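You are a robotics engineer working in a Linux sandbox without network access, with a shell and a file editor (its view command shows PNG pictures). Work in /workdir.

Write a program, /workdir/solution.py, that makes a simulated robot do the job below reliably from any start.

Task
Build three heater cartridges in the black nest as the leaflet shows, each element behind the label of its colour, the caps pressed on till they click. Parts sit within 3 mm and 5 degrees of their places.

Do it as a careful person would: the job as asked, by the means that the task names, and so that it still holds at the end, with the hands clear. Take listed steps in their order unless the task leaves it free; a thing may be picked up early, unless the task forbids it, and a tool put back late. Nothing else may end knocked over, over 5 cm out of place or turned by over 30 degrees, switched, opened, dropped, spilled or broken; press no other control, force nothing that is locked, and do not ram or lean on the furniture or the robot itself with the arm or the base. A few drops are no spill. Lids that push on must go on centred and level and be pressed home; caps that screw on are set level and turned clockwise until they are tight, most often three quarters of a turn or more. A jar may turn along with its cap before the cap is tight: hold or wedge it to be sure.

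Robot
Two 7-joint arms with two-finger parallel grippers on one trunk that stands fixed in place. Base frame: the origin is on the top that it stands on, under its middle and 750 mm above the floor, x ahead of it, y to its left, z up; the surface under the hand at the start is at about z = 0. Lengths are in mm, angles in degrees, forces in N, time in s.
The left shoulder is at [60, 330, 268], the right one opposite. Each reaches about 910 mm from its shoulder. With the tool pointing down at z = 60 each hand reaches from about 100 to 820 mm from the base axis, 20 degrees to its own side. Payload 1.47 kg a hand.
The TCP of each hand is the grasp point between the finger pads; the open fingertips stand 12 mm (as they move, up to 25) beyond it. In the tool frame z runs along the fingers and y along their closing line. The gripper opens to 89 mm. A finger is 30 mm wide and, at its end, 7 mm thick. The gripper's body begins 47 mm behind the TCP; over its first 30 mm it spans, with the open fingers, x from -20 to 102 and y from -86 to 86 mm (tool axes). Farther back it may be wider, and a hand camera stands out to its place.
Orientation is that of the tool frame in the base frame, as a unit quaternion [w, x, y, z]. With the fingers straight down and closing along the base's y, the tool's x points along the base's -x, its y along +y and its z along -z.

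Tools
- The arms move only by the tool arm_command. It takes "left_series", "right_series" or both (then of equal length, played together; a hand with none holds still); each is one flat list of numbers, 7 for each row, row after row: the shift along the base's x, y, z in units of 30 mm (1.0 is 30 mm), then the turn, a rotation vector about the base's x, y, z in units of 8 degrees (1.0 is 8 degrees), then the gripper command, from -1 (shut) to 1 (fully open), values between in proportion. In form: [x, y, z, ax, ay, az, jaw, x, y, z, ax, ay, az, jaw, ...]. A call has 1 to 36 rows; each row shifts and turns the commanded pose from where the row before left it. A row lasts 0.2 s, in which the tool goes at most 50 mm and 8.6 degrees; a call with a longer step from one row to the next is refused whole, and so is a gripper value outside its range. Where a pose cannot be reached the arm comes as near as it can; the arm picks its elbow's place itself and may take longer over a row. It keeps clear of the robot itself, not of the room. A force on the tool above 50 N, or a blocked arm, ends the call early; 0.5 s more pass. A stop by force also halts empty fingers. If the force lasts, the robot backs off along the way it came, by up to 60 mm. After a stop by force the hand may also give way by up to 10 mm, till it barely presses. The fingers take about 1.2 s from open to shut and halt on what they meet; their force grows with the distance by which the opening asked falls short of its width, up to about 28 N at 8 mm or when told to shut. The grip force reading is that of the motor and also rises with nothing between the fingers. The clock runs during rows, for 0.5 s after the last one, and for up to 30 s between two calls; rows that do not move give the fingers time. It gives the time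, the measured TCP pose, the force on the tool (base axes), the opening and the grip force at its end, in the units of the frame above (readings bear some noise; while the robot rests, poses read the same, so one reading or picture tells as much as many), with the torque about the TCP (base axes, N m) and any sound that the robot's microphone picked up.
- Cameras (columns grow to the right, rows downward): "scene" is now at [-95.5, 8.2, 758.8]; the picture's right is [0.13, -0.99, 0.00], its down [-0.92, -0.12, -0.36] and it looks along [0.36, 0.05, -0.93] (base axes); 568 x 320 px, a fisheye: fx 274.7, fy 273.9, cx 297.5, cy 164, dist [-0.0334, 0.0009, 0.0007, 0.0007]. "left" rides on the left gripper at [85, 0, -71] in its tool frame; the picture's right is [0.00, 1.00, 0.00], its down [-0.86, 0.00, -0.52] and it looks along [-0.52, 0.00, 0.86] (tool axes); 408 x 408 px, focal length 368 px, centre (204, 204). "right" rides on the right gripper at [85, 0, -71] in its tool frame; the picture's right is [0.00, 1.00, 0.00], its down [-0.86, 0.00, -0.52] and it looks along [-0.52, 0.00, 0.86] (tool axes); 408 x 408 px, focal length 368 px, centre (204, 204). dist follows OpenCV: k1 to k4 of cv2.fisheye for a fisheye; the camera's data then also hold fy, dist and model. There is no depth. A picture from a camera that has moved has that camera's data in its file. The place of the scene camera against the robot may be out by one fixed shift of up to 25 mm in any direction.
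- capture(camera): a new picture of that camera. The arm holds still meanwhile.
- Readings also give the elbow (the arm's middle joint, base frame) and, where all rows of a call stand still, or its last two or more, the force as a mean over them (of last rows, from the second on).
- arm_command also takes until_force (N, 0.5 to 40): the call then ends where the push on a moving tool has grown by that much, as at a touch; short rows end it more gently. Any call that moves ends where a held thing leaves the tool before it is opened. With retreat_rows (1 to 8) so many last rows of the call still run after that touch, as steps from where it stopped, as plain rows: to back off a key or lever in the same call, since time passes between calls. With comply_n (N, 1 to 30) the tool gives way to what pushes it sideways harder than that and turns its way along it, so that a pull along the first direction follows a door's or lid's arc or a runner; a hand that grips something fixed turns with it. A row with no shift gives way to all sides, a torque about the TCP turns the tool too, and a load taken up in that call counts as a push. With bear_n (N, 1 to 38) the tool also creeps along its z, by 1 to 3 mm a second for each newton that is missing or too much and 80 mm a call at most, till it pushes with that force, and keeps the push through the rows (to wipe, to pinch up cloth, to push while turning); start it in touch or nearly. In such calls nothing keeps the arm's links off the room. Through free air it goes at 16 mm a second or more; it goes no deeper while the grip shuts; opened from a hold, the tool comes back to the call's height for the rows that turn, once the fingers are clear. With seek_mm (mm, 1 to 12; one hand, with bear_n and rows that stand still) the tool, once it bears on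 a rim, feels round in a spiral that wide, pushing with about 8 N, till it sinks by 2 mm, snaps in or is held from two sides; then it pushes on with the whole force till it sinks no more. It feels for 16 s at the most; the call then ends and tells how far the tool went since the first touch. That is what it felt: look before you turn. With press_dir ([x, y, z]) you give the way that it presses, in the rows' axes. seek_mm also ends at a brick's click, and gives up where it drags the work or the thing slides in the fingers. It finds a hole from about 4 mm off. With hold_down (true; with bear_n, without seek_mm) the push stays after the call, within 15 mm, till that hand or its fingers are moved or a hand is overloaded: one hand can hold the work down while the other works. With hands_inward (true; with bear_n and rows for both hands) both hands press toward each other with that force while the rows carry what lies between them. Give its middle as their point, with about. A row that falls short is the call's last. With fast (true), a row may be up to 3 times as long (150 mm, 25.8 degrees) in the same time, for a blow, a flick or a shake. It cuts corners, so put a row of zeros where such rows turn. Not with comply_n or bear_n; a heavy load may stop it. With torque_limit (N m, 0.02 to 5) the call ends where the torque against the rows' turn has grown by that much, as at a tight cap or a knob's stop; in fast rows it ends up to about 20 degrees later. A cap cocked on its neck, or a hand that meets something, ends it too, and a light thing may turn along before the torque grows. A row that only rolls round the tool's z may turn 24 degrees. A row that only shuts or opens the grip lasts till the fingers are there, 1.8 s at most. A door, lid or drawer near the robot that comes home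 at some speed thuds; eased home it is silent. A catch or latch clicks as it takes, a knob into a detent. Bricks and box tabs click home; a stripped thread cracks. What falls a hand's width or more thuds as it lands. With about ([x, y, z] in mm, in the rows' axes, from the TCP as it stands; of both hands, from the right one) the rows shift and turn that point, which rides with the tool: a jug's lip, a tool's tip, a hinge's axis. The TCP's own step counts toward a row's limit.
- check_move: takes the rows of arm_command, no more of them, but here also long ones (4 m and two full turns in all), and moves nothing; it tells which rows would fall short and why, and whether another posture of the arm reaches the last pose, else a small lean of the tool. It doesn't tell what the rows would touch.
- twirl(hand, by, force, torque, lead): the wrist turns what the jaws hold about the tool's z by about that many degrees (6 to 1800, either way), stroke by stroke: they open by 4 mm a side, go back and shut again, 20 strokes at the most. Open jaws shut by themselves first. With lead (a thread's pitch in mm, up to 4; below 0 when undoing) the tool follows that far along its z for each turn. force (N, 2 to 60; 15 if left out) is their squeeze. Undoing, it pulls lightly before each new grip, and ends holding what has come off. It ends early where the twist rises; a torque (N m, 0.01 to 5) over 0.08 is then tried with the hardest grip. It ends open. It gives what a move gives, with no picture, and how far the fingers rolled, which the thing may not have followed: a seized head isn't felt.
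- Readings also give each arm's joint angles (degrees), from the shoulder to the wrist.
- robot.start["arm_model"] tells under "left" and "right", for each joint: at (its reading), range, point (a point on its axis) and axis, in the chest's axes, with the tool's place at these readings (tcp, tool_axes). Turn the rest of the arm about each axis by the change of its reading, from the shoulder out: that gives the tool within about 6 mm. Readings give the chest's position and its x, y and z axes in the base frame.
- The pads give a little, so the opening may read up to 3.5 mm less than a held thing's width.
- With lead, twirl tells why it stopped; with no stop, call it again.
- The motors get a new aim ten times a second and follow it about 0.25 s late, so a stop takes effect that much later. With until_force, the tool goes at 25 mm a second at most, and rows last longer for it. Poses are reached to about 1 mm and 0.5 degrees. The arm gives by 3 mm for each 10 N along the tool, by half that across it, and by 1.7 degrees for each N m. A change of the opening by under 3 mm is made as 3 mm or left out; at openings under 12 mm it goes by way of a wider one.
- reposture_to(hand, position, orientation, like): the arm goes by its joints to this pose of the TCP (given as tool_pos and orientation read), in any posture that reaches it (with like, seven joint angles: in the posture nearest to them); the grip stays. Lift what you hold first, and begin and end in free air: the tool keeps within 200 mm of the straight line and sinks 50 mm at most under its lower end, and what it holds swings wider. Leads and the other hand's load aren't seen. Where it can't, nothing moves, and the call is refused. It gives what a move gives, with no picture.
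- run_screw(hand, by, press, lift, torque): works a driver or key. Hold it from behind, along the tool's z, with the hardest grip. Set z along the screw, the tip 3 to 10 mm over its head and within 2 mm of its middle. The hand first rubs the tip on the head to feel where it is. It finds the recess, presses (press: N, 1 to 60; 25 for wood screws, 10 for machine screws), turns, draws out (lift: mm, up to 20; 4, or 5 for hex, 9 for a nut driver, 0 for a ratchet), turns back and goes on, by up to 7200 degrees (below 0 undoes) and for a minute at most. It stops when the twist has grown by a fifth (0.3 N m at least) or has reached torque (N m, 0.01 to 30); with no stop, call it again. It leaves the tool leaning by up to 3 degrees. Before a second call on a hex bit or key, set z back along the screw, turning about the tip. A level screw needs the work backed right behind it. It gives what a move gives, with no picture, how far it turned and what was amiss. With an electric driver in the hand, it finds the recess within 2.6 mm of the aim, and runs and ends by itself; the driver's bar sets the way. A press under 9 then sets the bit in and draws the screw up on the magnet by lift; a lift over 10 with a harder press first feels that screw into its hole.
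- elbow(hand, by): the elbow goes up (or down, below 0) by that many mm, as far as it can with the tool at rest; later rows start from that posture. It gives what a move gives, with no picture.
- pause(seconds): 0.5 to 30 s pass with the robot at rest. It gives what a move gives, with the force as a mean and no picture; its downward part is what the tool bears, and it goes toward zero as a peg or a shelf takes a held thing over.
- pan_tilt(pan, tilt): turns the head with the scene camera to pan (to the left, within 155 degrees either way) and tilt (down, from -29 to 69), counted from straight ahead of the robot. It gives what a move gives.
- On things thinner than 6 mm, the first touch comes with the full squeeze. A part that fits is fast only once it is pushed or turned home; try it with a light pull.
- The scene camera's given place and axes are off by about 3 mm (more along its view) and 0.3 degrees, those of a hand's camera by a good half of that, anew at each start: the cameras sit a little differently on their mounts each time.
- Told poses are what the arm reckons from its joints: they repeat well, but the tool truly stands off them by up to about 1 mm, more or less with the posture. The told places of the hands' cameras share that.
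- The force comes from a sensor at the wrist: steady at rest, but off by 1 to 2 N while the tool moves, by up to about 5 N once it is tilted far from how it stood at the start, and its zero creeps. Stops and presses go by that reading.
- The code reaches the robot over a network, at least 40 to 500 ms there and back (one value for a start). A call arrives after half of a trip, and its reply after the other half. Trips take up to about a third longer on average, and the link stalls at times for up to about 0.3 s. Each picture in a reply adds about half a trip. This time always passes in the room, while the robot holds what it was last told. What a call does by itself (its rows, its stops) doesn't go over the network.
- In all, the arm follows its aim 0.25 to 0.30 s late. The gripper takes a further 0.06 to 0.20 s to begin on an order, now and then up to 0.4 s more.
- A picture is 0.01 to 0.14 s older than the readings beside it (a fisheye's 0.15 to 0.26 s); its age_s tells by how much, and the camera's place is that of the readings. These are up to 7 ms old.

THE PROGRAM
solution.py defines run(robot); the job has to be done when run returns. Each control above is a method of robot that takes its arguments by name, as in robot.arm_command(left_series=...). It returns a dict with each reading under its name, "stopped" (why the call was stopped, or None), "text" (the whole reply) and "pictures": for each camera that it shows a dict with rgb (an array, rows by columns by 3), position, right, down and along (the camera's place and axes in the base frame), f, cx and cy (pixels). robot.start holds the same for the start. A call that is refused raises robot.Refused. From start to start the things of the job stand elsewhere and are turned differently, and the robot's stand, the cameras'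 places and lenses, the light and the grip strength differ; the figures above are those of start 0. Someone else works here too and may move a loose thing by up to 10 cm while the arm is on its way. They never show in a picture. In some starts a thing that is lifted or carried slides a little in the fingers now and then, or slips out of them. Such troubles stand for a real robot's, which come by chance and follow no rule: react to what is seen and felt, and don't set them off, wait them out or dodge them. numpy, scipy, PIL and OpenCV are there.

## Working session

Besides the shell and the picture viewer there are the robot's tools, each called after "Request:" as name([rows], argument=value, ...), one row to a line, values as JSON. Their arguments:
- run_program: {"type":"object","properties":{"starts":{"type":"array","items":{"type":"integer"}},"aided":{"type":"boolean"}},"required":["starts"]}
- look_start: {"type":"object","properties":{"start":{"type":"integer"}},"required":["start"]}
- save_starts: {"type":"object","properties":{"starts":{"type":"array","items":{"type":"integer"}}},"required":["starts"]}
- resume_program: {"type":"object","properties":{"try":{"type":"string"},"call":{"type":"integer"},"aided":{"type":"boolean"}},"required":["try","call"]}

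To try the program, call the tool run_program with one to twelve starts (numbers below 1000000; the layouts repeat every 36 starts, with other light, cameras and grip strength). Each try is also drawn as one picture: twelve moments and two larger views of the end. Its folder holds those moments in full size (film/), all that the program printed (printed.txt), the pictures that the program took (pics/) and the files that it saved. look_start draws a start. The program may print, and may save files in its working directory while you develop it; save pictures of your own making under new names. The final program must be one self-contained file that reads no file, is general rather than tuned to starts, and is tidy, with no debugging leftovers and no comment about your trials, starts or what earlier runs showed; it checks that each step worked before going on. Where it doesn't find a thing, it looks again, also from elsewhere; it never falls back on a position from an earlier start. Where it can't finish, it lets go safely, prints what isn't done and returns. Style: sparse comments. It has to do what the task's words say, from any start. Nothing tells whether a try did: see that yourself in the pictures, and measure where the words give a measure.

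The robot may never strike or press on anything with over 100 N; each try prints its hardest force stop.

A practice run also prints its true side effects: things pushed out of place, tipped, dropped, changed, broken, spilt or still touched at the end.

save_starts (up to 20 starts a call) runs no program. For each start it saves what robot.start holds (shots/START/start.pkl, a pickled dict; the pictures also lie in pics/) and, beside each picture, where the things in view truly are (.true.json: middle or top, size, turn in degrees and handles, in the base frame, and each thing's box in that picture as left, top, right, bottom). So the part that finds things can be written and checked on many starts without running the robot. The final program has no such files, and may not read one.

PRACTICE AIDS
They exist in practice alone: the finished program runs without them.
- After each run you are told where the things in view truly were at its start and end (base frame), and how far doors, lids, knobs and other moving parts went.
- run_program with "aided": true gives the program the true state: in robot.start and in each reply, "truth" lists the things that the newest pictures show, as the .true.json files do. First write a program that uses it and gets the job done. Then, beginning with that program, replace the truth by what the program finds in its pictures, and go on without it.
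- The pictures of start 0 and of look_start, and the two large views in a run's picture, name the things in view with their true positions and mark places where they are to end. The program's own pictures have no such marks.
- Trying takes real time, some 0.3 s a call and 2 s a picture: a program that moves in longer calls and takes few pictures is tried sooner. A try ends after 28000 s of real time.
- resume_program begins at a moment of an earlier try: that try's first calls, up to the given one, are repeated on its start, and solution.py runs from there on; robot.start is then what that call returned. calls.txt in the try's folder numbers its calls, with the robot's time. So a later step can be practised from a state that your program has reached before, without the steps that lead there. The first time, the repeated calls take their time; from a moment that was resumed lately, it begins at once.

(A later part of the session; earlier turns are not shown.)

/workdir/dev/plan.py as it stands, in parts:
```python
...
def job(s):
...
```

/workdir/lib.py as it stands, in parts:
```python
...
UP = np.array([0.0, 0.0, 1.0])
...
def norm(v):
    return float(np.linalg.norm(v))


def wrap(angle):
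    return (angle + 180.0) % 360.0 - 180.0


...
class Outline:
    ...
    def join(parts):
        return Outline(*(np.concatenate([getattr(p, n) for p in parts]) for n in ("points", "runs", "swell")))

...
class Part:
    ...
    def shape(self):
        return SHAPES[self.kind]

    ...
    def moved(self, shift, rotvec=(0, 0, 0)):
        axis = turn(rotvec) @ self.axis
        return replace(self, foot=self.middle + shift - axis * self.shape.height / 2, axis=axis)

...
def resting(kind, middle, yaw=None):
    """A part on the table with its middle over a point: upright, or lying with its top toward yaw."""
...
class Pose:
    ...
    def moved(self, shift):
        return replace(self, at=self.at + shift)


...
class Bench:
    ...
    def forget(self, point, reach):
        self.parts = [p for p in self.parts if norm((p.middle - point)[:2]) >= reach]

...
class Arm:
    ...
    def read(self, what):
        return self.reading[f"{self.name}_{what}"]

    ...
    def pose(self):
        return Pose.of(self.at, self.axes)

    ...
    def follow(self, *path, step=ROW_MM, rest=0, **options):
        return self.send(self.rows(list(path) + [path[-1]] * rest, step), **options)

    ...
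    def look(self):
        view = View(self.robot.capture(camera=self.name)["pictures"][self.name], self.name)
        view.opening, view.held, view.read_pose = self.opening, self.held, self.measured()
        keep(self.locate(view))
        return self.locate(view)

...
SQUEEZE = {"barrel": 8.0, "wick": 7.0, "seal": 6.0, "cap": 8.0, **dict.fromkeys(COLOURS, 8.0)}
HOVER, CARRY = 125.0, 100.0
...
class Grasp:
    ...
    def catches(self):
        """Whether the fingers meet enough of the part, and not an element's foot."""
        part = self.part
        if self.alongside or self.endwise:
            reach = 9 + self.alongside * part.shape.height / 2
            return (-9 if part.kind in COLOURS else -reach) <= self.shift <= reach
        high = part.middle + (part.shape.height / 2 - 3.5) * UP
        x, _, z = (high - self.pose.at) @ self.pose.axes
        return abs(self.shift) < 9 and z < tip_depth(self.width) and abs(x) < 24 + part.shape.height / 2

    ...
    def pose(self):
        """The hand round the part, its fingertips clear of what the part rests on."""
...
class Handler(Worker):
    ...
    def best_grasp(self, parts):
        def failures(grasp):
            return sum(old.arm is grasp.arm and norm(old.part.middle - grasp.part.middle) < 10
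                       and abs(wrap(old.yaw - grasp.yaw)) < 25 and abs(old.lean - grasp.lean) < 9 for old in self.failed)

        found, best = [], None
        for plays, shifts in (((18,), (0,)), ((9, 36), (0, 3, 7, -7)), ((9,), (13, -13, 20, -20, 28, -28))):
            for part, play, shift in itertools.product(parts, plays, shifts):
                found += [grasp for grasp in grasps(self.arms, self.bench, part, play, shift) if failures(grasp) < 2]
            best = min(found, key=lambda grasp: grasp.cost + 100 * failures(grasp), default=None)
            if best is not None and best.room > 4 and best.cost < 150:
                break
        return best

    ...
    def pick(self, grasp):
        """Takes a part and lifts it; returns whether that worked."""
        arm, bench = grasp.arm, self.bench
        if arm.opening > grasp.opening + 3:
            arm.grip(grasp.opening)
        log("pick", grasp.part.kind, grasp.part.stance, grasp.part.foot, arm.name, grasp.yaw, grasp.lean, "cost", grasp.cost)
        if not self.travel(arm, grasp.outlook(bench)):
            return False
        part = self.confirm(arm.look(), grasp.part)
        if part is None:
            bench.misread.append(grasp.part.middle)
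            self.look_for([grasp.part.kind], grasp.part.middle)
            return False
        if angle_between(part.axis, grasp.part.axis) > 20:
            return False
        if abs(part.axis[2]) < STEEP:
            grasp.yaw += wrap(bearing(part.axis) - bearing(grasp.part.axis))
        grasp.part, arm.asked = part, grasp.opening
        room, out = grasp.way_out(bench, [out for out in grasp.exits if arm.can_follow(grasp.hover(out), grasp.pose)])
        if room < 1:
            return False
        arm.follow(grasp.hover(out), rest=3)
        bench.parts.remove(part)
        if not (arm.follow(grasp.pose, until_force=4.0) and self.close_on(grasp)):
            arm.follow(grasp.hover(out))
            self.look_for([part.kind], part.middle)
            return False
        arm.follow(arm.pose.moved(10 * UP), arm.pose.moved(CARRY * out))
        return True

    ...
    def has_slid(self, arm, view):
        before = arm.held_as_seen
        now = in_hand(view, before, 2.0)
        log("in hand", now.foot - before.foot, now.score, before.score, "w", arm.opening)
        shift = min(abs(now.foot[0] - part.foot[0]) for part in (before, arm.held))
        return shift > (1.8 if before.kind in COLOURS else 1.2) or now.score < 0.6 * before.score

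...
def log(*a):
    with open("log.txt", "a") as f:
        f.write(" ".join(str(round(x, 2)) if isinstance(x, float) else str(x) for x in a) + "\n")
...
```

View /workdir/v/a.png

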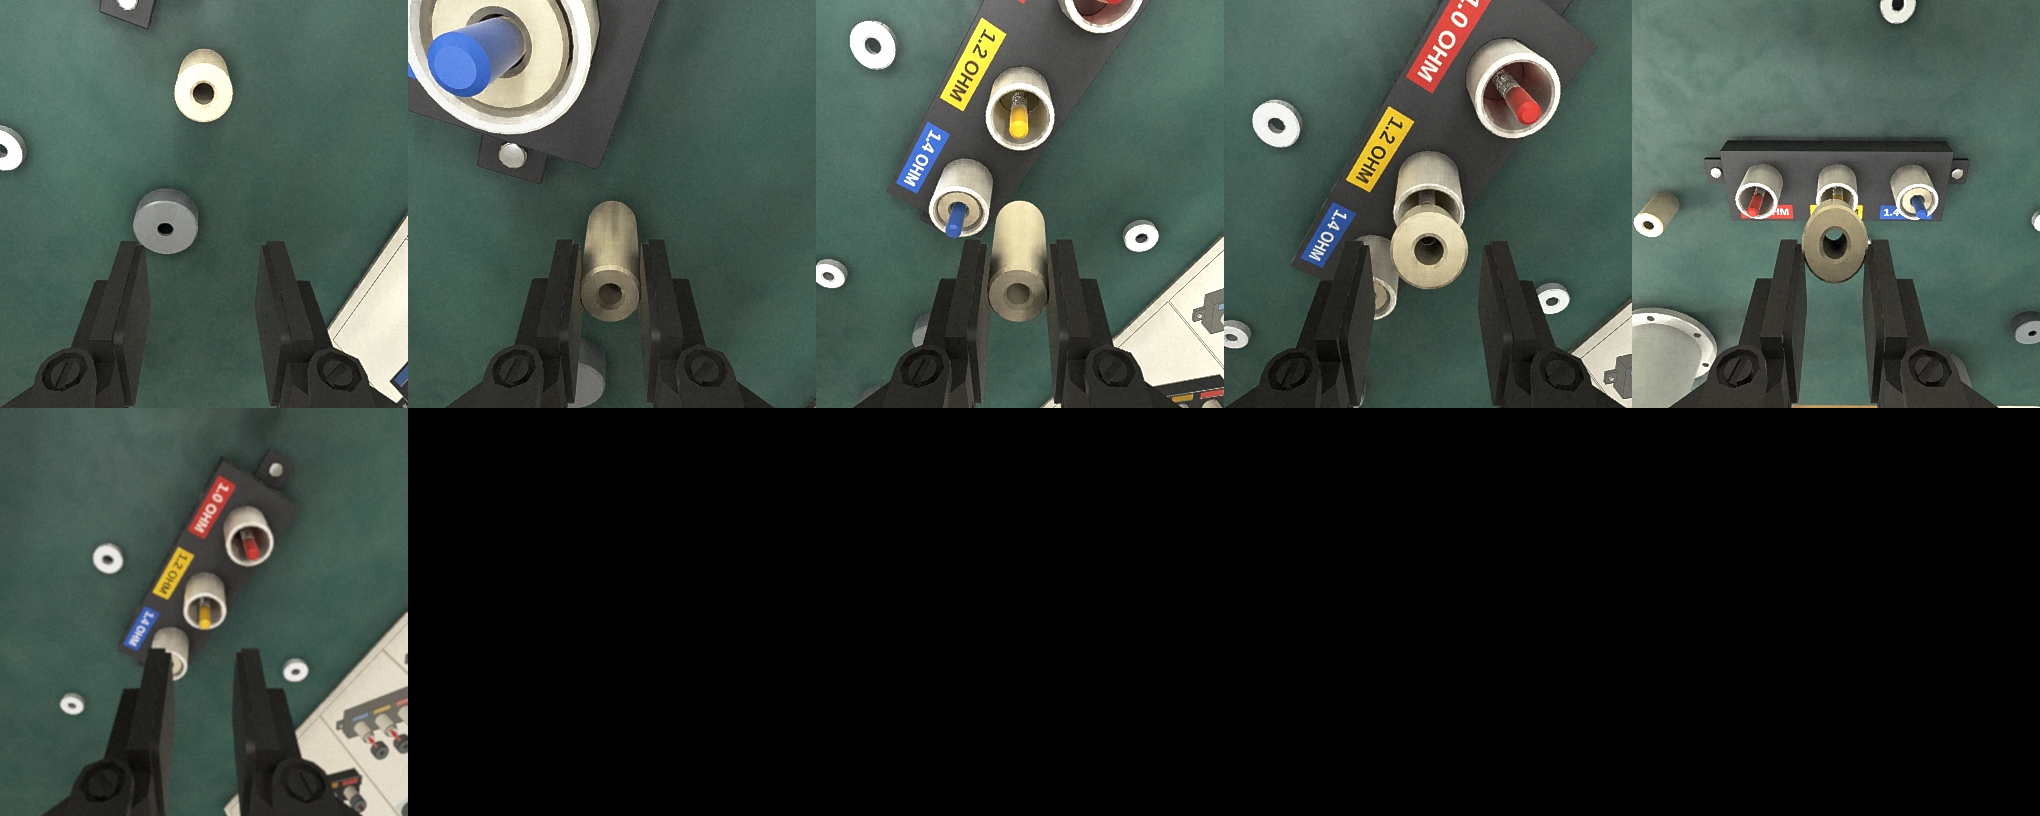

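```bash
cd /workdir; cat > dev/t_w.py <<'EOF'
import glob,re,sys,collections
K=sys.argv[1]; rows=[]
for f in sorted(glob.glob('/workdir/runs/0*/log.txt')):
    if int(f.split('/')[-2][:3])<int(sys.argv[2]): continue
    L=open(f).read().split('\n'); cur=None
    for k,l in enumerate(L):
        if l.startswith('held'): seen=re.findall(r'\[(.*?)\]',l)[2].split()[0]; gf=re.search(r' w (\S+) (\S+)',L[k-2]).groups()
        if l.startswith('aim'): cur=[f.split('/')[-2],seen,gf,[]]; rows.append(cur)
        if l.startswith(('STOP '+K,'SEEK '+K)):
            v=[float(x) for x in re.findall(r'\[(.*?)\]',l)[0].split()]; cur[3].append((l[:4],*v))
rows=[r for r in rows if r[3]]
print(len(rows),collections.Counter(''.join('k' if s[0]=='SEEK' else 's' for s in r[3]) for r in rows))
for r in rows:
    if sum(s[0]=='SEEK' for s in r[3])>=int(sys.argv[3]): print(r[0],r[1],*r[2],' '.join(f"{s[0][:2]}{s[3]:.0f}"+(f"({s[1]:.1f},{s[2]:.1f})" if s[0]=='SEEK' else '') for s in r[3]))
import numpy as np
print('first stop',np.histogram([r[3][0][3] for r in rows],[0,60,67,70,72,73,74,75,76,80]))
print('grip',np.percentile([float(r[2][1]) for r in rows],[0,10,50,90,100]),np.percentile([float(r[2][0]) for r in rows],[0,10,50,90,100]))
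EOF
python3 dev/t_w.py wick 17 2; python3 dev/t_w.py seal 17 2;  python3 dev/t_w.py cap 17 2
```

```text
169 Counter({'sk': 51, 'sksk': 51, 'sks': 48, 'skskk': 14, 'ssk': 3, 'ss': 2})
017_start40 -0.24 19.2 5.5 ST73 SE61(-1.0,0.9) ST61 SE55(-0.2,1.3) SE49(0.9,1.2)
017_start40 0.14 19.2 5.1 ST73 SE68(2.4,0.3) ST67 SE44(-0.9,-1.3)
017_start40 0.5 19.2 5.4 ST74 SE62(2.1,-1.9) ST60 SE50(0.8,-0.4)
017_start41 -0.81 19.6 5.5 ST73 SE67(-0.1,-1.5) ST66 SE29(0.6,0.0)
017_start44 -0.18 19.5 4.8 ST74 SE57(1.2,1.0) ST54 SE30(0.4,0.5)
017_start45 0.37 19.6 7.0 ST74 SE68(-0.1,1.5) ST66 SE30(0.3,-0.9)
017_start45 0.3 18.9 4.8 ST73 SE54(-0.2,0.5) ST53 SE30(0.8,0.4)
017_start45 0.37 19.6 6.4 ST74 SE63(2.6,-2.1) ST62 SE52(-0.4,0.8)
018_start0 -0.06 20.0 5.3 ST73 SE57(1.0,-0.6) ST56 SE31(-0.0,0.6)
018_start18 0.85 20.0 6.6 ST73 SE58(-1.1,0.2) ST58 SE30(1.4,0.9)
018_start18 0.69 19.3 6.9 ST74 SE68(-0.8,0.6) ST68 SE41(1.0,-0.3)
018_start18 0.81 19.6 6.1 ST73 SE55(-0.4,-0.7) ST54 SE31(-0.4,1.6)
018_start19 0.12 19.5 4.3 ST73 SE66(-2.9,1.6) ST66 SE30(-0.2,-0.9)
018_start2 0.22 19.6 6.5 ST74 SE60(0.6,2.8) ST59 SE30(0.1,1.1)
018_start2 0.2 19.3 5.8 ST74 SE65(-1.3,1.2) ST63 SE57(-0.0,2.0) SE50(0.6,1.3)
018_start2 -0.32 19.6 5.8 ST73 SE55(-0.2,0.4) ST54 SE30(0.4,-0.2)
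018_start20 0.23 20.0 6.2 ST73 SE55(-0.6,-0.7) ST53 SE31(0.3,0.7)
018_start21 0.16 18.8 5.5 ST73 SE59(0.5,2.1) ST59 SE30(-0.1,0.4)
018_start21 -0.23 19.1 4.5 ST73 SE58(-1.2,2.0) ST57 SE51(0.6,0.7)
018_start21 0.03 19.1 4.7 ST73 SE57(1.5,0.7) ST57 SE50(0.8,0.2)
018_start22 0.35 20.1 6.0 ST73 SE57(0.6,-0.6) ST57 SE30(1.3,-0.6)
018_start22 0.53 20.1 9.3 ST74 SE67(-1.4,-0.2) ST66 SE59(0.4,0.4) SE49(-2.2,1.3)
018_start22 0.47 19.5 7.0 ST74 SE67(0.0,-2.1) ST66 SE58(1.4,-0.2) SE30(2.3,0.6)
018_start25 0.29 19.6 4.7 ST73 SE66(1.0,0.0) ST65 SE49(0.1,0.6)
018_start7 0.15 19.6 5.4 ST73 SE67(-0.9,-0.7) ST67 SE29(1.2,0.7)
018_start7 -0.19 20.1 5.5 ST73 SE66(-1.3,-1.8) ST65 SE29(0.5,1.0)
019_start27 0.06 18.9 5.6 ST73 SE64(1.1,2.2) ST64 SE50(0.2,1.1)
019_start27 -0.24 19.2 5.5 ST73 SE66(-1.4,-0.3) ST65 SE60(0.2,0.2) SE30(-0.4,-0.9)
019_start30 0.32 19.5 6.3 ST73 SE55(2.5,0.6) ST55 SE30(0.2,-0.8)
020_start11 0.4 18.8 5.0 ST74 SE67(-1.4,-0.9) ST67 SE59(-0.8,0.6) SE38(-1.2,0.3)
020_start11 0.15 19.2 6.2 ST74 SE67(-3.1,-2.2) ST67 SE59(0.1,-0.5) SE51(-0.2,-1.4)
020_start11 0.53 19.2 5.8 ST73 SE59(-1.6,-2.4) ST59 SE30(0.6,-0.3)
020_start33 0.48 20.0 5.9 ST72 SE57(0.6,-2.1) ST57 SE30(0.6,0.2)
020_start33 -0.14 19.6 6.2 ST73 SE65(-1.1,1.0) ST64 SE56(-0.1,0.0) SE30(1.2,-1.1)
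020_start34 0.14 20.0 5.3 ST73 SE59(-1.1,-0.7) ST57 SE30(0.6,-0.2)
020_start35 0.23 19.6 5.6 ST73 SE57(0.6,1.6) ST55 SE30(-1.2,1.8)
020_start6 -0.12 19.7 6.9 ST74 SE66(-2.7,1.5) ST66 SE59(-1.6,3.2) SE52(-1.3,2.5)
020_start7 0.09 19.2 5.5 ST73 SE57(0.7,-1.4) ST57 SE30(0.3,-0.8)
021_start1 0.15 20.0 4.8 ST73 SE57(1.3,0.0) ST56 SE30(0.2,0.2)
021_start11 0.03 18.8 4.5 ST73 SE68(-0.9,0.3) ST68 SE61(1.1,-2.4) SE54(0.5,0.6)
021_start11 0.5 18.8 13.1 ST73 SE64(1.4,-0.0) ST64 SE55(1.4,0.7) SE31(-1.1,-2.3)
021_start11 0.01 19.2 5.0 ST74 SE65(2.1,-1.2) ST65 SE34(0.4,0.2)
021_start11 0.12 19.2 5.7 ST73 SE61(-0.1,-1.7) ST61 SE33(0.5,0.4)
021_start14 -0.53 19.5 4.7 ST73 SE67(-0.5,0.7) ST67 SE52(-1.0,1.8)
021_start14 -0.11 19.5 4.9 ST73 SE68(0.6,0.2) ST67 SE36(1.0,-0.1)
021_start16 0.94 19.5 5.6 ST73 SE65(-0.3,0.6) ST65 SE58(3.3,0.0) SE48(2.1,0.6)
021_start27 0.03 18.9 5.7 ST73 SE67(-1.3,-0.4) ST65 SE57(0.6,0.5)
021_start30 0.32 19.5 6.7 ST73 SE60(-0.4,-1.8) ST59 SE30(0.4,0.7)
021_start30 -0.12 19.5 7.1 ST73 SE62(3.9,-0.9) ST61 SE53(0.7,0.4) SE47(0.2,-0.4)
021_start33 -0.49 19.6 6.2 ST74 SE62(2.4,1.2) ST61 SE52(0.2,0.3)
021_start33 0.03 19.6 6.2 ST73 SE66(-1.3,-0.6) ST63 SE53(0.1,1.2)
021_start34 0.18 20.0 4.3 ST73 SE57(-1.0,0.1) ST56 SE30(0.1,0.6)
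021_start7 -0.14 19.6 5.6 ST73 SE55(0.3,2.1) ST54 SE28(1.4,0.1)
021_start7 0.13 19.6 5.6 ST73 SE67(-2.9,-0.2) ST67 SE29(-0.2,0.3)
022_start105 0.25 18.9 9.4 ST74 SE57(1.9,0.3) ST56 SE31(0.9,0.3)
022_start105 -0.19 18.9 9.4 ST73 SE65(-1.1,-1.4) ST64 SE51(0.1,1.6)
022_start105 0.34 19.5 6.4 ST73 SE64(0.6,0.5) ST65 SE44(-0.3,-0.3)
022_start120 0.49 19.6 4.9 ST72 SE54(-0.1,-0.6) ST54 SE46(0.1,0.6)
022_start139 0.35 19.9 4.5 ST73 SE55(-1.5,0.5) ST54 SE30(-0.4,-0.1)
022_start140 -0.17 19.5 5.2 ST73 SE59(2.5,-0.2) ST59 SE49(-0.1,0.7)
022_start164 -0.04 19.6 5.0 ST73 SE67(1.9,2.0) ST64 SE31(0.4,1.4)
022_start182 -0.79 20.0 4.8 ST73 SE66(-0.3,0.3) ST65 SE58(-2.0,1.3) SE52(-3.3,3.7)
022_start182 -0.26 19.6 4.2 ST76 SE56(0.1,0.0) ST55 SE30(0.1,-0.3)
022_start33 0.62 18.8 9.7 ST73 SE66(-1.4,-0.8) ST64 SE30(1.1,1.2)
022_start33 -0.07 19.6 6.5 ST73 SE56(-0.2,-0.0) ST55 SE30(0.5,-0.5)
first stop (array([  0,   5,   1,   0,  51, 109,   2,   0,   1]), array([ 0, 60, 67, 70, 72, 73, 74, 75, 76, 80]))
grip [ 4.   4.5  5.5  6.7 13.1] [18.8 19.2 19.6 20.  20.1]
154 Counter({'ss': 116, 'sk': 30, 'sks': 7, 'sksk': 1})
022_start164 0.18 23.2 10.3 ST74 SE67(0.5,0.4) ST67 SE57(0.5,-0.3)
first stop (array([  0, 116,   0,   0,   4,  27,   6,   1,   0]), array([ 0, 60, 67, 70, 72, 73, 74, 75, 76, 80]))
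grip [ 9.4  10.53 12.4  15.07 17.1 ] [21.9  22.4  22.85 23.2  23.3 ]
142 Counter({'ss': 138, 'ssk': 4})
first stop (array([  3, 139,   0,   0,   0,   0,   0,   0,   0]), array([ 0, 60, 67, 70, 72, 73, 74, 75, 76, 80]))
grip [19.5 21.5 27.1 27.7 28.2] [38.1  38.4  38.75 38.9  38.9 ]
```

```bash
cd /workdir; python3 - <<'EOF'
p='src/50_job.py'; s=open(p).read()
s=s.replace("high = part.middle + (part.shape.height / 2 - 3.5) * UP","high = part.middle + max(part.shape.height / 2 - 3.5, 0.3 * part.shape.height) * UP")
s=s.replace('''            return sum(old.arm is grasp.arm and norm(old.part.middle - grasp.part.middle) < 10
                       and abs(wrap(old.yaw - grasp.yaw)) < 25 and abs(old.lean - grasp.lean) < 9 for old in self.failed)
''','''            return sum(1 + (abs(old.shift - grasp.shift) < 2) for old in self.failed
                       if old.arm is grasp.arm and norm(old.part.middle - grasp.part.middle) < 10
                       and abs(wrap(old.yaw - grasp.yaw)) < 25 and abs(old.lean - grasp.lean) < 9)
''')
s=s.replace("if failures(grasp) < 2]","if failures(grasp) < 4]").replace("grasp.cost + 100 * failures(grasp)","grasp.cost + 50 * failures(grasp)")
s=s.replace('''        arm.follow(arm.pose.moved(10 * UP), arm.pose.moved(CARRY * out))
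''','''        if not arm.follow(arm.pose.moved(10 * UP), arm.pose.moved(CARRY * out)):
            arm.follow(grasp.pose.moved(CARRY * out))
''')
s=s.replace("for plays, shifts in (((18,), (0,)), ((9, 36), (0, 3, 7, -7)),","for plays, shifts in (((18,), (0,)), ((9, 22, 36), (0, 3, 7, -7)),")
open(p,'w').write(s)
EOF
cat > dev/x_wick.py <<'EOF'

_Job = Job
STEPS = STEPS[:3]
class Job(_Job):
    n = 0
    def close_on(self, grasp):
        if grasp.part.kind == "wick":
            SQUEEZE["wick"] = (2.5, 3.5, 4.5)[sum("wick" in b for b in self.bench.built)]
            log("SQ", SQUEEZE["wick"])
        return super().close_on(grasp)
    def lower(self, arm, *a):
        ok = super().lower(arm, *a)
        if arm.held.kind == "wick":
            log("SLID?", self.has_slid(arm, arm.look()))
        return ok
EOF
sh mk.sh; cat lib.py dev/x_wick.py > solution.py; cd dev; python3 - <<'EOF'
from plan import *
lib.log=lambda *a:0
j=job(33); b=j.bench
for y in (137.2,138,139.4):
    p=lib.resting('seal',np.array([y,-280.4,0])); b.forget(p.middle,20); j.failed=[]
    for k in range(4):
        G=j.best_grasp([p]); print(y,G and (G.lean,G.play,G.shift,round(G.room,1),round(G.cost),round(lib.norm(G.pose.at[:2]-(60,-330)),1)))
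        if G is None: break
        j.failed.append(G)
EOF
```

```text
137.2 (36, 36, 3, 8.2, 107, 99.5)
137.2 (36, 36, 0, 5.4, 112, 96.5)
137.2 (36, 36, 3, 8.2, 107, 99.5)
137.2 None
138 (36, 36, 3, 8.8, 106, 100.2)
138 (36, 36, 0, 6.0, 109, 97.2)
138 (36, 36, 3, 8.8, 106, 100.2)
138 None
139.4 (36, 36, 3, 9.9, 103, 101.3)
139.4 (36, 36, 0, 7.1, 105, 98.3)
139.4 (36, 36, 3, 9.9, 103, 101.3)
139.4 None
```

Request:
run_program(starts=[182,22,23,29], aided=true)

```text
start 182: the program ran to its end; ended at 381 s after 255 calls; force stops 0; side effects: none; picture: runs/023_start182/film.png
truly, at the start (base frame, mm): cartridge barrel middle [399.0, 476.0, 26.0], turned 72.0 degrees; wick tube middle [341.0, -8.0, 20.0], turned -126.0 degrees; cartridge barrel middle [380.0, 200.0, 26.0], turned 41.0 degrees; yellow heater element middle [330.0, 271.0, 33.0], turned -120.0 degrees; wick tube middle [291.0, -153.0, 20.0], turned 11.0 degrees; silicone seal middle [216.0, 97.0, 4.0], turned 113.0 degrees; cartridge barrel middle [149.0, 122.0, 26.0], turned 36.0 degrees; wick tube middle [262.0, 282.0, 20.0], turned -180.0 degrees; silicone seal middle [429.0, 77.0, 4.0], turned 153.0 degrees; end cap middle [99.0, -105.0, 8.0], turned -94.0 degrees; end cap middle [347.0, -98.0, 8.0], turned -76.0 degrees; end cap middle [345.0, -226.0, 8.0], turned -132.0 degrees; leaflet middle [579.0, 48.0, 133.0], turned -87.0 degrees
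truly, at the end (base frame, mm): cartridge barrel middle [297.0, 120.0, 32.0], turned 7.0 degrees; red heater element middle [297.0, 181.0, 43.0], turned -142.0 degrees; wick tube middle [297.0, 120.0, 35.0], turned -112.0 degrees; cartridge barrel middle [297.0, 58.0, 32.0], turned 14.0 degrees; yellow heater element middle [297.0, 120.0, 43.0], turned -149.0 degrees; silicone seal middle [216.0, 97.0, 4.0], turned 113.0 degrees; cartridge barrel middle [297.0, 181.0, 32.0], turned 72.0 degrees; wick tube middle [298.0, 181.0, 35.0], turned 81.0 degrees; end cap middle [99.0, -105.0, 8.0], turned -94.0 degrees; end cap middle [347.0, -98.0, 8.0], turned -76.0 degrees; end cap middle [345.0, -226.0, 8.0], turned -132.0 degrees; stock carton middle [647.0, -400.0, 50.0], turned -87.0 degrees
Not done: still to be fitted are 3 x seal, 3 x cap

start 22: the program ran to its end; ended at 426 s after 274 calls; force stops 0; side effects: none; picture: runs/023_start22/film.png
truly, at the start (base frame, mm): cartridge barrel middle [196.0, 267.0, 26.0], turned 180.0 degrees; red heater element middle [415.0, 73.0, 33.0], turned -48.0 degrees; wick tube middle [359.0, -216.0, 20.0], turned -178.0 degrees; cartridge barrel middle [105.0, 101.0, 26.0], turned 57.0 degrees; yellow heater element middle [445.0, 149.0, 33.0], turned -105.0 degrees; wick tube middle [143.0, -238.0, 20.0], turned -41.0 degrees; cartridge barrel middle [407.0, -55.0, 26.0], turned -4.0 degrees; blue heater element middle [308.0, 197.0, 33.0], turned -101.0 degrees; wick tube middle [375.0, -151.0, 20.0], turned -89.0 degrees; end cap middle [403.0, -287.0, 8.0], turned -88.0 degrees; end cap middle [465.0, -370.0, 8.0], turned -115.0 degrees; leaflet middle [602.0, -101.0, 133.0], turned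 -87.0 degrees; stock carton middle [647.0, -600.0, 50.0], turned -87.0 degrees
truly, at the end (base frame, mm): cartridge barrel middle [297.0, -143.0, 32.0], turned 111.0 degrees; red heater element middle [297.0, -18.0, 43.0], turned -67.0 degrees; silicone seal middle [387.0, -341.0, 4.0], turned -156.0 degrees; cartridge barrel middle [298.0, -18.0, 32.0], turned 80.0 degrees; yellow heater element middle [296.0, -80.0, 43.0], turned -138.0 degrees; silicone seal middle [296.0, -382.0, 4.0], turned 3.0 degrees; cartridge barrel middle [297.0, -80.0, 32.0], turned -16.0 degrees; blue heater element middle [298.0, -142.0, 43.0], turned -133.0 degrees; wick tube middle [297.0, -18.0, 35.0], turned 157.0 degrees; silicone seal middle [290.0, -282.0, 4.0], turned 48.0 degrees; end cap middle [211.0, -458.0, 8.0], turned -86.0 degrees; end cap middle [403.0, -287.0, 8.0], turned -88.0 degrees; end cap middle [465.0, -370.0, 8.0], turned -115.0 degrees; leaflet middle [602.0, -101.0, 133.0], turned -87.0 degrees
Not done: still to be fitted are 3 x seal, 3 x cap

start 23: the program ran to its end; ended at 361 s after 236 calls; force stops 0; side effects: none; picture: runs/023_start23/film.png
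truly, at the start (base frame, mm): cartridge barrel middle [433.0, 342.0, 26.0], turned -97.0 degrees; red heater element middle [367.0, 182.0, 33.0], turned -119.0 degrees; wick tube middle [366.0, -64.0, 20.0], turned -165.0 degrees; silicone seal middle [415.0, -55.0, 4.0], turned 12.0 degrees; cartridge barrel middle [257.0, -167.0, 26.0], turned -177.0 degrees; yellow heater element middle [287.0, 340.0, 33.0], turned -116.0 degrees; wick tube middle [393.0, 5.0, 20.0], turned -64.0 degrees; silicone seal middle [432.0, -354.0, 4.0], turned 58.0 degrees; cartridge barrel middle [180.0, 34.0, 26.0], turned 38.0 degrees; blue heater element middle [313.0, 201.0, 33.0], turned 42.0 degrees; wick tube middle [98.0, -125.0, 20.0], turned 123.0 degrees; silicone seal middle [420.0, 79.0, 4.0], turned 141.0 degrees; end cap middle [210.0, -316.0, 8.0], turned -66.0 degrees; end cap middle [364.0, -231.0, 8.0], turned -31.0 degrees; end cap middle [463.0, -268.0, 8.0], turned -123.0 degrees; leaflet middle [631.0, 67.0, 133.0], turned -89.0 degrees
truly, at the end (base frame, mm): cartridge barrel middle [297.0, 20.0, 32.0], turned -151.0 degrees; red heater element middle [297.0, 82.0, 43.0], turned -139.0 degrees; wick tube middle [298.0, -42.0, 35.0], turned -160.0 degrees; silicone seal middle [415.0, -55.0, 4.0], turned 12.0 degrees; cartridge barrel middle [298.0, -42.0, 32.0], turned -167.0 degrees; wick tube middle [297.0, 82.0, 35.0], turned -62.0 degrees; silicone seal middle [432.0, -354.0, 4.0], turned 58.0 degrees; cartridge barrel middle [297.0, 82.0, 32.0], turned 59.0 degrees; blue heater element middle [298.0, -42.0, 43.0], turned 18.0 degrees; wick tube middle [297.0, 20.0, 35.0], turned 99.0 degrees; silicone seal middle [420.0, 79.0, 4.0], turned 141.0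 degrees; end cap middle [210.0, -316.0, 8.0], turned -66.0 degrees; end cap middle [364.0, -231.0, 8.0], turned -31.0 degrees; end cap middle [463.0, -268.0, 8.0], turned -123.0 degrees; stock carton middle [647.0, -500.0, 50.0], turned -87.0 degrees
Not done: still to be fitted are 3 x seal, 3 x cap

start 29: the program ran to its end; ended at 431 s after 271 calls; force stops 0; side effects: none; picture: runs/023_start29/film.png
truly, at the start (base frame, mm): cartridge barrel middle [447.0, 131.0, 26.0], turned -14.0 degrees; red heater element middle [237.0, 286.0, 33.0], turned 124.0 degrees; wick tube middle [404.0, -252.0, 20.0], turned -112.0 degrees; silicone seal middle [514.0, -242.0, 4.0], turned 1.0 degrees; cartridge barrel middle [184.0, 102.0, 26.0], turned -167.0 degrees; yellow heater element middle [422.0, 259.0, 33.0], turned -114.0 degrees; wick tube middle [182.0, -196.0, 20.0], turned -52.0 degrees; silicone seal middle [186.0, -150.0, 4.0], turned 1.0 degrees; blue heater element middle [147.0, 226.0, 33.0], turned 16.0 degrees; wick tube middle [403.0, -33.0, 20.0], turned 160.0 degrees; silicone seal middle [386.0, 71.0, 4.0], turned 81.0 degrees; end cap middle [197.0, -260.0, 8.0], turned -66.0 degrees; end cap middle [276.0, -285.0, 8.0], turned -67.0 degrees; end cap middle [244.0, -127.0, 8.0], turned -130.0 degrees; leaflet middle [594.0, 53.0, 133.0], turned -87.0 degrees; stock carton middle [647.0, -450.0, 50.0], turned -87.0 degrees
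truly, at the end (base frame, mm): cartridge barrel middle [297.0, 70.0, 32.0], turned -35.0 degrees; red heater element middle [298.0, 133.0, 43.0], turned 100.0 degrees; silicone seal middle [514.0, -242.0, 4.0], turned 1.0 degrees; cartridge barrel middle [298.0, 132.0, 32.0], turned -145.0 degrees; yellow heater element middle [297.0, 70.0, 43.0], turned -150.0 degrees; wick tube middle [298.0, 132.0, 35.0], turned -18.0 degrees; silicone seal middle [186.0, -150.0, 4.0], turned 1.0 degrees; cartridge barrel middle [298.0, 8.0, 32.0], turned -100.0 degrees; wick tube middle [297.0, 69.0, 35.0], turned 179.0 degrees; end cap middle [197.0, -260.0, 8.0], turned -66.0 degrees; end cap middle [276.0, -285.0, 8.0], turned -67.0 degrees; end cap middle [244.0, -127.0, 8.0], turned -130.0 degrees; stock carton middle [647.0, -450.0, 50.0], turned -87.0 degrees
Not done: still to be fitted are 3 x seal, 3 x cap
```

```bash
cd /workdir; for d in runs/023_*; do echo == $d; awk '/^SQ/{on=1} on' $d/log.txt | grep -B1 "^SQ\|^STOP\|^SEEK\|^SLID\|^SEATED\|^TOUCH\|DROP\|^aside" | grep -v "^--\|^PIC" | awk '/^(left|right) at/{match($0,/ w [^ ]+ [^ ]+/); w=substr($0,RSTART,RLENGTH); next} /^in hand/{h=$0; next} {print substr($0,1,95), (/^STOP/?w:""), (/^SLID/?substr(h,1,45):"")}'; done
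```

```text
== runs/023_start182
SQ 2.5  
STOP wick [ 0.14 -0.06 65.7 ] tips 93.98  w 22.9 1.1 
SLID? False  in hand [ 0.21  0.04 -0.  ] 0.88 0.91 w 22.9
STOP wick [ 0.39  0.49 29.1 ] tips 57.38  w 22.9 1.0 
SLID? False  in hand [0.08 0.14 0.  ] 0.64 0.91 w 22.9
SEATED? wick barrel [ -0.06  -0.74 -18.  ] 0.7 stem 1.0 1.0 across 0.06 filled 0.87  
SQ 3.5  
STOP wick [-0.13 -0.4  65.82] tips 93.76  w 22.0 1.9 
SLID? False  in hand [-0.06  0.03  0.  ] 0.9 0.91 w 22.0
STOP wick [ 0.27 -0.1  29.22] tips 57.16  w 22.0 1.9 
SLID? False  in hand [-0.01  0.06 -0.  ] 0.6 0.91 w 22.0
SEATED? wick barrel [  0.64   0.12 -18.  ] 0.64 stem 0.9 1.0 across 0.06 filled 0.77  
SQ 4.5  
SQ 4.5  
SQ 4.5  
aside Pose(at=array([339.92, 309.07,  19.3 ]), yaw=-98.0, lean=-60.920159081108935) upright [33  
SQ 4.5  
STOP wick [ 0.05  0.48 65.42] tips 93.35  w 21.6 2.5 
SLID? False  in hand [ 0.12 -0.03  0.  ] 0.75 0.87 w 21.6
STOP wick [ 0.03 -0.27 29.92] tips 57.83  w 20.9 15.3 
SLID? False  in hand [ 0.88 -0.05  0.  ] 0.59 0.87 w 20.9
SEATED? wick barrel [ -0.3   -0.22 -18.  ] 0.73 stem 0.52 1.0 across 0.06 filled 0.78  
== runs/023_start22
SQ 2.5  
STOP wick [-0.04  0.06 65.38] tips 93.88  w 22.8 1.7 
SLID? False  in hand [ 0.06 -0.03 -0.  ] 0.92 0.95 w 22.8
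DROPPED wick [ 297.25 -140.98   49.78]  
SEATED? wick barrel [ -0.03  -0.47 -18.  ] 0.68 stem 0.81 1.0 across 0.06 filled 0.71  
SQ 3.5  
SQ 3.5  
SQ 3.5  
SQ 3.5  
aside Pose(at=array([ 171.03, -101.75,   51.52]), yaw=64.0, lean=20.97731294063678) upright [ 1  
SQ 3.5  
STOP wick [-0.16  0.5  65.83] tips 93.45  w 21.9 2.1 
SLID? False  in hand [ 0.06  0.01 -0.  ] 0.93 0.87 w 21.9
STOP wick [-0.4  -0.08 30.63] tips 58.25  w 21.9 2.9 
SLID? False  in hand [ 0.02  0.11 -0.  ] 0.56 0.87 w 21.9
SEATED? wick barrel [ -0.29  -1.32 -18.  ] 0.68 stem 0.9 1.0 across 0.07 filled 0.84  
SQ 4.5  
aside Pose(at=array([ 427.06, -506.94,   24.06]), yaw=21.0, lean=-64.86853785495151) upright [   
SQ 4.5  
STOP wick [ 0.03 -0.03 65.12] tips 92.84  w 21.3 2.4 
SLID? False  in hand [ 0.04 -0.02 -0.  ] 0.89 0.88 w 21.3
DROPPED wick [297.15 -18.03  50.62]  
SEATED? wick barrel [ -0.03  -0.69 -18.  ] 0.57 stem 0.9 1.0 across 0.08 filled 0.82  
== runs/023_start23
SQ 2.5  
SQ 2.5  
STOP wick [ 0.3  -0.04 65.87] tips 94.28  w 22.8 1.5 
SLID? False  in hand [ 0.35 -0.04 -0.  ] 0.92 0.9 w 22.8
STOP wick [ 0.53 -0.1  29.07] tips 57.48  w 22.8 1.7 
SLID? False  in hand [ 0.38 -0.07  0.  ] 0.56 0.9 w 22.8
SEATED? wick barrel [ -0.32   0.22 -18.  ] 0.67 stem 0.75 1.0 across 0.08 filled 0.82  
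SQ 3.5  
SQ 3.5  
SQ 3.5  
STOP wick [ 0.5   0.34 66.36] tips 94.56  w 22.0 1.5 
SLID? False  in hand [-0.    0.03  0.  ] 0.97 0.92 w 22.0
DROPPED wick [297.78 -41.8   49.86]  
SEATED? wick barrel [  0.72   0.39 -18.  ] 0.67 stem 0.95 1.0 across 0.08 filled 0.71  
SQ 4.5  
STOP wick [-0.19 -0.34 65.82] tips 94.05  w 21.6 2.8 
SLID? False  in hand [ 0.07 -0.01  0.  ] 0.96 0.95 w 21.6
STOP wick [ 0.18  0.83 29.91] tips 58.13  w 20.8 0.1 
SLID? True  in hand [ 2.28 -0.44  0.  ] 0.38 0.95 w 20.8
SEATED? wick barrel [ -0.97   0.12 -18.  ] 0.62 stem 0.95 1.0 across 0.07 filled 0.87  
== runs/023_start29
SQ 2.5  
SQ 2.5  
STOP wick [-0.09  0.17 65.65] tips 93.48  w 22.8 1.5 
SLID? False  in hand [ 0.05 -0.02  0.  ] 0.87 0.9 w 22.8
STOP wick [ 0.34 -0.26 30.65] tips 58.48  w 22.8 1.3 
SLID? True  in hand [-0.19  0.08  0.  ] 0.52 0.9 w 22.8
SEATED? wick barrel [ -0.03  -0.33 -18.  ] 0.75 stem 0.85 1.0 across 0.07 filled 0.81  
SQ 3.5  
STOP wick [-0.45 -0.2  65.45] tips 93.25  w 21.7 2.2 
SLID? False  in hand [0.12 0.04 0.  ] 0.87 0.9 w 21.7
STOP wick [ 0.28  0.51 30.65] tips 58.45  w 21.7 2.6 
SLID? False  in hand [0.14 0.09 0.  ] 0.55 0.9 w 21.7
SEATED? wick barrel [ -0.05  -0.73 -18.  ] 0.75 stem 0.75 1.0 across 0.06 filled 0.93  
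SQ 4.5  
STOP wick [ 0.19  0.19 65.92] tips 93.95  w 21.7 2.0 
SLID? False  in hand [ 0.06  0.   -0.  ] 0.86 0.94 w 21.7
DROPPED wick [297.66 132.31  50.02]  
SEATED? wick barrel [  0.54   0.73 -18.  ] 0.74 stem 0.95 1.0 across 0.07 filled 0.82  
```

```bash
cd /workdir; for d in runs/023_*; do echo == $d; grep -A5 "^SQ" $d/log.txt | grep -v "^PIC\|^--\|^swing" | awk '/^SQ/{printf "\n%s: ",$2; n=0; next} /^(left|right) at/{match($0,/ w [^ ]+ [^ ]+/); printf "%s z%s|", substr($0,RSTART,RLENGTH), $5; if (/left the tool/) printf " LEFT"; next} {printf " %s|", substr($0,1,6)}'; echo; done; grep -h -B1 "DROPPED wick" runs/023_*/log.txt | cut -c1-250; grep -c "looked at" runs/023_*/log.txt
```

```text
== runs/023_start182

2.5:  w 22.9 1.7 z-153.6| held [| w 22.9 1.6 z-153.|
3.5:  w 22.0 1.8 z53.3]| held [| w 22.0 1.3 z153.4]|
4.5:  w 20.5 4.1 z52.7]| w 42.5 0.1 z52.7]| w 42.5 0.0 z125.2]| w 42.5 0.0 z230.1]|
4.5:  w 20.5 0.0 z53.1]| w 42.5 0.1 z53.| w 42.5 0.1 z124.9]| w 42.5 0.1 z230.2]|
4.5:  w 21.6 2.8 z30.8]| held [| w 21.6 3.1 z131.1]| aside |
4.5:  w 21.6 2.3 z52.9]| held [| w 21.6 2.5 z152.9]|
== runs/023_start22

2.5:  w 22.8 1.8 z-215.4| held [| w 22.8 1.7 z-215.8|
3.5:  w 21.3 5.6 z-150.9| w 43.2 0.0 z-151.| w 43.2 0.1 z-150.5| w 43.2 0.0 z-150.6|
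3.5:  w 20.7 10.2 z-150.3| w 42.9 0.2 z-150.3| w 43.2 0.0 z-150.3| w 42.9 0.0 z-150.6|
3.5:  w 21.3 0.0 z-150.5| w 43.2 0.1 z-150.5| w 43.2 0.1 z-150.3| w 43.2 0.1 z-150.6|
3.5:  w 21.9 2.0 z-230.3| held [| w 21.9 2.0 z-230.7| aside |
3.5:  w 21.9 2.9 z-108.9| held [| w 21.9 3.0 z-108.5|
4.5:  w 21.3 4.1 z-186.3| held [| w 21.3 3.1 z-186.9| aside |
4.5:  w 21.3 2.4 z-500.1| held [| w 21.3 2.9 z-499.7|
== runs/023_start23

2.5:  w 31.6 0.1 z53.3]| LEFT w 43.2 0.0 z53.2]| w 43.2 0.1 z125.5]| w 43.2 0.1 z230.1]|
2.5:  w 22.8 1.7 z53.2]| held [| w 22.8 1.3 z154.1]|
3.5:  w 21.6 1.7 z53.1]| w 42.8 0.1 z53.| w 42.8 0.1 z124.8]| w 42.8 0.0 z229.7]|
3.5:  w 21.6 2.4 z53.6]| w 42.8 0.1 z53.5]| w 42.8 0.1 z125.8]| w 42.8 0.0 z230.3]|
3.5:  w 22.0 2.2 z53.3]| held [| w 22.0 1.7 z153.5]|
4.5:  w 21.6 3.0 z-125.1| held [| w 21.6 2.0 z-125.1|
== runs/023_start29

2.5:  w 29.6 0.9 z53.4]| LEFT w 42.4 0.2 z53.4]| w 42.4 0.1 z125.| w 42.4 0.0 z230.5]|
2.5:  w 22.8 1.4 z-251.6| held [| w 22.8 0.9 z-251.3|
3.5:  w 21.7 2.6 z53.2]| held [| w 21.7 1.6 z153.|
4.5:  w 21.7 3.0 z-195.9| held [| w 21.7 2.5 z-195.|
right at [ 297.3 -140.9   83.4] err [0.01 0.26 3.78] F [0.6, 0.3, -0.1] w 21.6 10.8 t 270.9 gap 236 stopped in row 14 (right hand): the force on the tool changed by as much as was asked; the commanded pose now lies on the row's line, as far along as 
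DROPPED wick [ 297.25 -140.98   49.78]
--
right at [297.4 -17.8  83.5] err [-0.    0.35  4.62] F [0.6, 0.4, 0.0] w 20.4 15.5 t 421.4 gap 310 stopped in row 14 (right hand): the force on the tool changed by as much as was asked; the commanded pose now lies on the row's line, as far along as 
DROPPED wick [297.15 -18.03  50.62]
--
right at [297.8 -41.8  83.2] err [0.24 0.44 3.86] F [0.1, 0.4, -0.4] w 20.4 12.1 t 328.0 gap 229 stopped in row 14 (right hand): the force on the tool changed by as much as was asked; the commanded pose now lies on the row's line, as far along as 
DROPPED wick [297.78 -41.8   49.86]
--
left at [297.3 132.5  83.2] err [0.32 0.03 4.02] F [0.3, 0.0, 1.1] w 20.3 13.2 t 425.7 gap 671 stopped in row 14 (left hand): the force on the tool changed by as much as was asked; the commanded pose now lies on the row's line, as far along as t
DROPPED wick [297.66 132.31  50.02]
runs/023_start182/log.txt:2
runs/023_start22/log.txt:3
runs/023_start23/log.txt:3
runs/023_start29/log.txt:1
```

```bash
cd /workdir; grep -m1 -B2 -A2 "^SQ" runs/023_start23/log.txt | cut -c1-330; echo; awk '/^SQ 4.5/{n++} n>=1' runs/023_start182/log.txt | grep -v "^swing\|^mouth" | head -22 | cut -c1-170; echo; awk '/^SQ 3.5/{n++} n>=1' runs/023_start22/log.txt | grep "^pick\|^confirm\|^looked\|^PIC\|^SQ\|BUILT" | cut -c1-150 | head -40
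```

```text
left at [393.    6.4 124.9] err [ 0.08  0.19 -0.1 ] F [-0.4, -0.5, 0.3] w 42.8 0.0 t 227.1 gap 600 
left at [392.8   6.3  52.9] err [-0.12  0.09 -0.16] F [-0.1, 0.0, 0.3] w 42.8 0.1 t 230.7 gap 600 
SQ 2.5
left at [392.8   6.1  53.3] err [-0.12 -0.11  0.24] F [-0.2, 0.1, 0.4] w 31.6 0.1 t 232.7 gap 600 stopped in row 1 (left hand): the held thing left the tool; the commanded pose is now the measured one
left at [392.8   6.2  53.2] err [ 0.   0.1 -0.1] F [-0.1, 0.3, 0.7] w 43.2 0.0 t 234.0 gap 600 

SQ 4.5
left at [262.5 282.2  52.7] err [-0.34  0.28 -0.33] F [0.4, 0.1, 0.3] w 20.5 4.1 t 305.0 gap 736 
left at [262.4 282.2  52.7] err [-0.44  0.28 -0.33] F [0.2, 0.1, 0.2] w 42.5 0.1 t 306.2 gap 736 
left at [262.9 282.1 125.2] err [0.06 0.18 0.2 ] F [0.0, 0.0, 0.3] w 42.5 0.0 t 307.7 gap 736 
left at [321.5 282.5 230.1] err [-0.07  0.28  0.1 ] F [0.1, 0.0, 0.2] w 42.5 0.0 t 309.1 gap 736 
PIC 58 left
looked at [261.57 282.22  20.  ] [] MISSING []
pick wick upright [261.27 282.42   0.  ] left 16.72 3 cost 43.75
left at [265.6 284.2 125.1] err [-0.54  0.32  0.2 ] F [0.0, 0.2, 0.2] w 42.5 0.0 t 310.9 gap 741 
PIC 59 left
confirm wick [261.27 282.42   0.  ] [261.89 282.12   0.  ] upright 0.89
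left at [262.7 282.2 125. ] err [-0.45 -0.29  0.  ] F [0.4, 0.3, 0.2] w 42.5 0.1 t 313.0 gap 740 
left at [262.9 282.5  53.3] err [-0.25  0.01  0.27] F [-0.1, -0.2, 0.5] w 42.5 0.1 t 316.5 gap 739 
SQ 4.5
left at [262.8 282.5  53.1] err [-0.35  0.01  0.07] F [-0.1, -0.2, 0.4] w 20.5 0.0 t 317.8 gap 739 
left at [262.8 282.5  53. ] err [-0.35  0.01 -0.03] F [0.0, -0.2, 0.3] w 42.5 0.1 t 319.1 gap 739 
left at [262.5 282.5 124.9] err [-0.65  0.01 -0.1 ] F [0.2, 0.0, 0.1] w 42.5 0.1 t 320.6 gap 739 
left at [321.9 282.2 230.2] err [0.01 0.08 0.2 ] F [0.0, 0.0, -0.1] w 42.5 0.1 t 322.1 gap 735 
PIC 60 left
looked at [261.89 282.12  20.  ] [('wick', 'lying', [338.0, 246.0], 0.71)] MISSING []
left at [321.7 282.1 229.9] err [-0.19 -0.02 -0.1 ] F [0.0, 0.0, 0.0] w 33.7 0.0 t 326.0 gap 735 
pick wick lying [319.55 253.84  12.4 ] left -24.5 29 cost 81.47

SQ 3.5
PIC 51 right
looked at [ 374.57 -150.43   20.  ] [] MISSING []
pick wick upright [ 374.48 -149.34    0.  ] right 29.83 0 cost 27.61
PIC 52 right
confirm wick [ 374.48 -149.34    0.  ] [ 374.52 -150.46    0.  ] upright 0.91
SQ 3.5
PIC 53 right
looked at [ 374.52 -150.46   20.  ] [] MISSING []
pick wick upright [ 374.24 -148.82    0.  ] right -30.08 0 cost 30.0
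PIC 54 right
confirm wick [ 374.24 -148.82    0.  ] [ 374.32 -150.23    0.  ] upright 0.92
SQ 3.5
PIC 55 right
looked at [ 374.32 -150.23   20.  ] [('wick', 'lying', [448.0, -187.0], 0.77)] MISSING []
pick wick upright [ 143.18 -237.79    0.  ] right 47.82 21 cost 57.65
PIC 56 right
confirm wick [ 143.18 -237.79    0.  ] [ 142.66 -236.79    0.  ] upright 0.96
SQ 3.5
PIC 57 right
pick wick upright [ 167.2 -109.6    0. ] right 64.0 0 cost 20.93
PIC 58 right
confirm wick [ 167.2 -109.6    0. ] [ 166.85 -108.76    0.  ] upright 0.94
SQ 3.5
PIC 59 right
PIC 60 right
PIC 61 right
PIC 62 right
PIC 63 right
BUILT wick 1
pick wick lying [ 466.17 -195.79   12.4 ] right 153.35 25 cost 59.17
PIC 64 right
confirm wick [ 466.17 -195.79   12.4 ] [ 466.44 -197.13   12.4 ] lying 0.87
SQ 4.5
PIC 65 right
pick wick upright [ 443.49 -500.63    0.  ] right -24.0 0 cost 31.26
PIC 66 right
confirm wick [ 443.49 -500.63    0.  ] [ 443.74 -499.73    0.  ] upright 0.93
SQ 4.5
PIC 67 right
```

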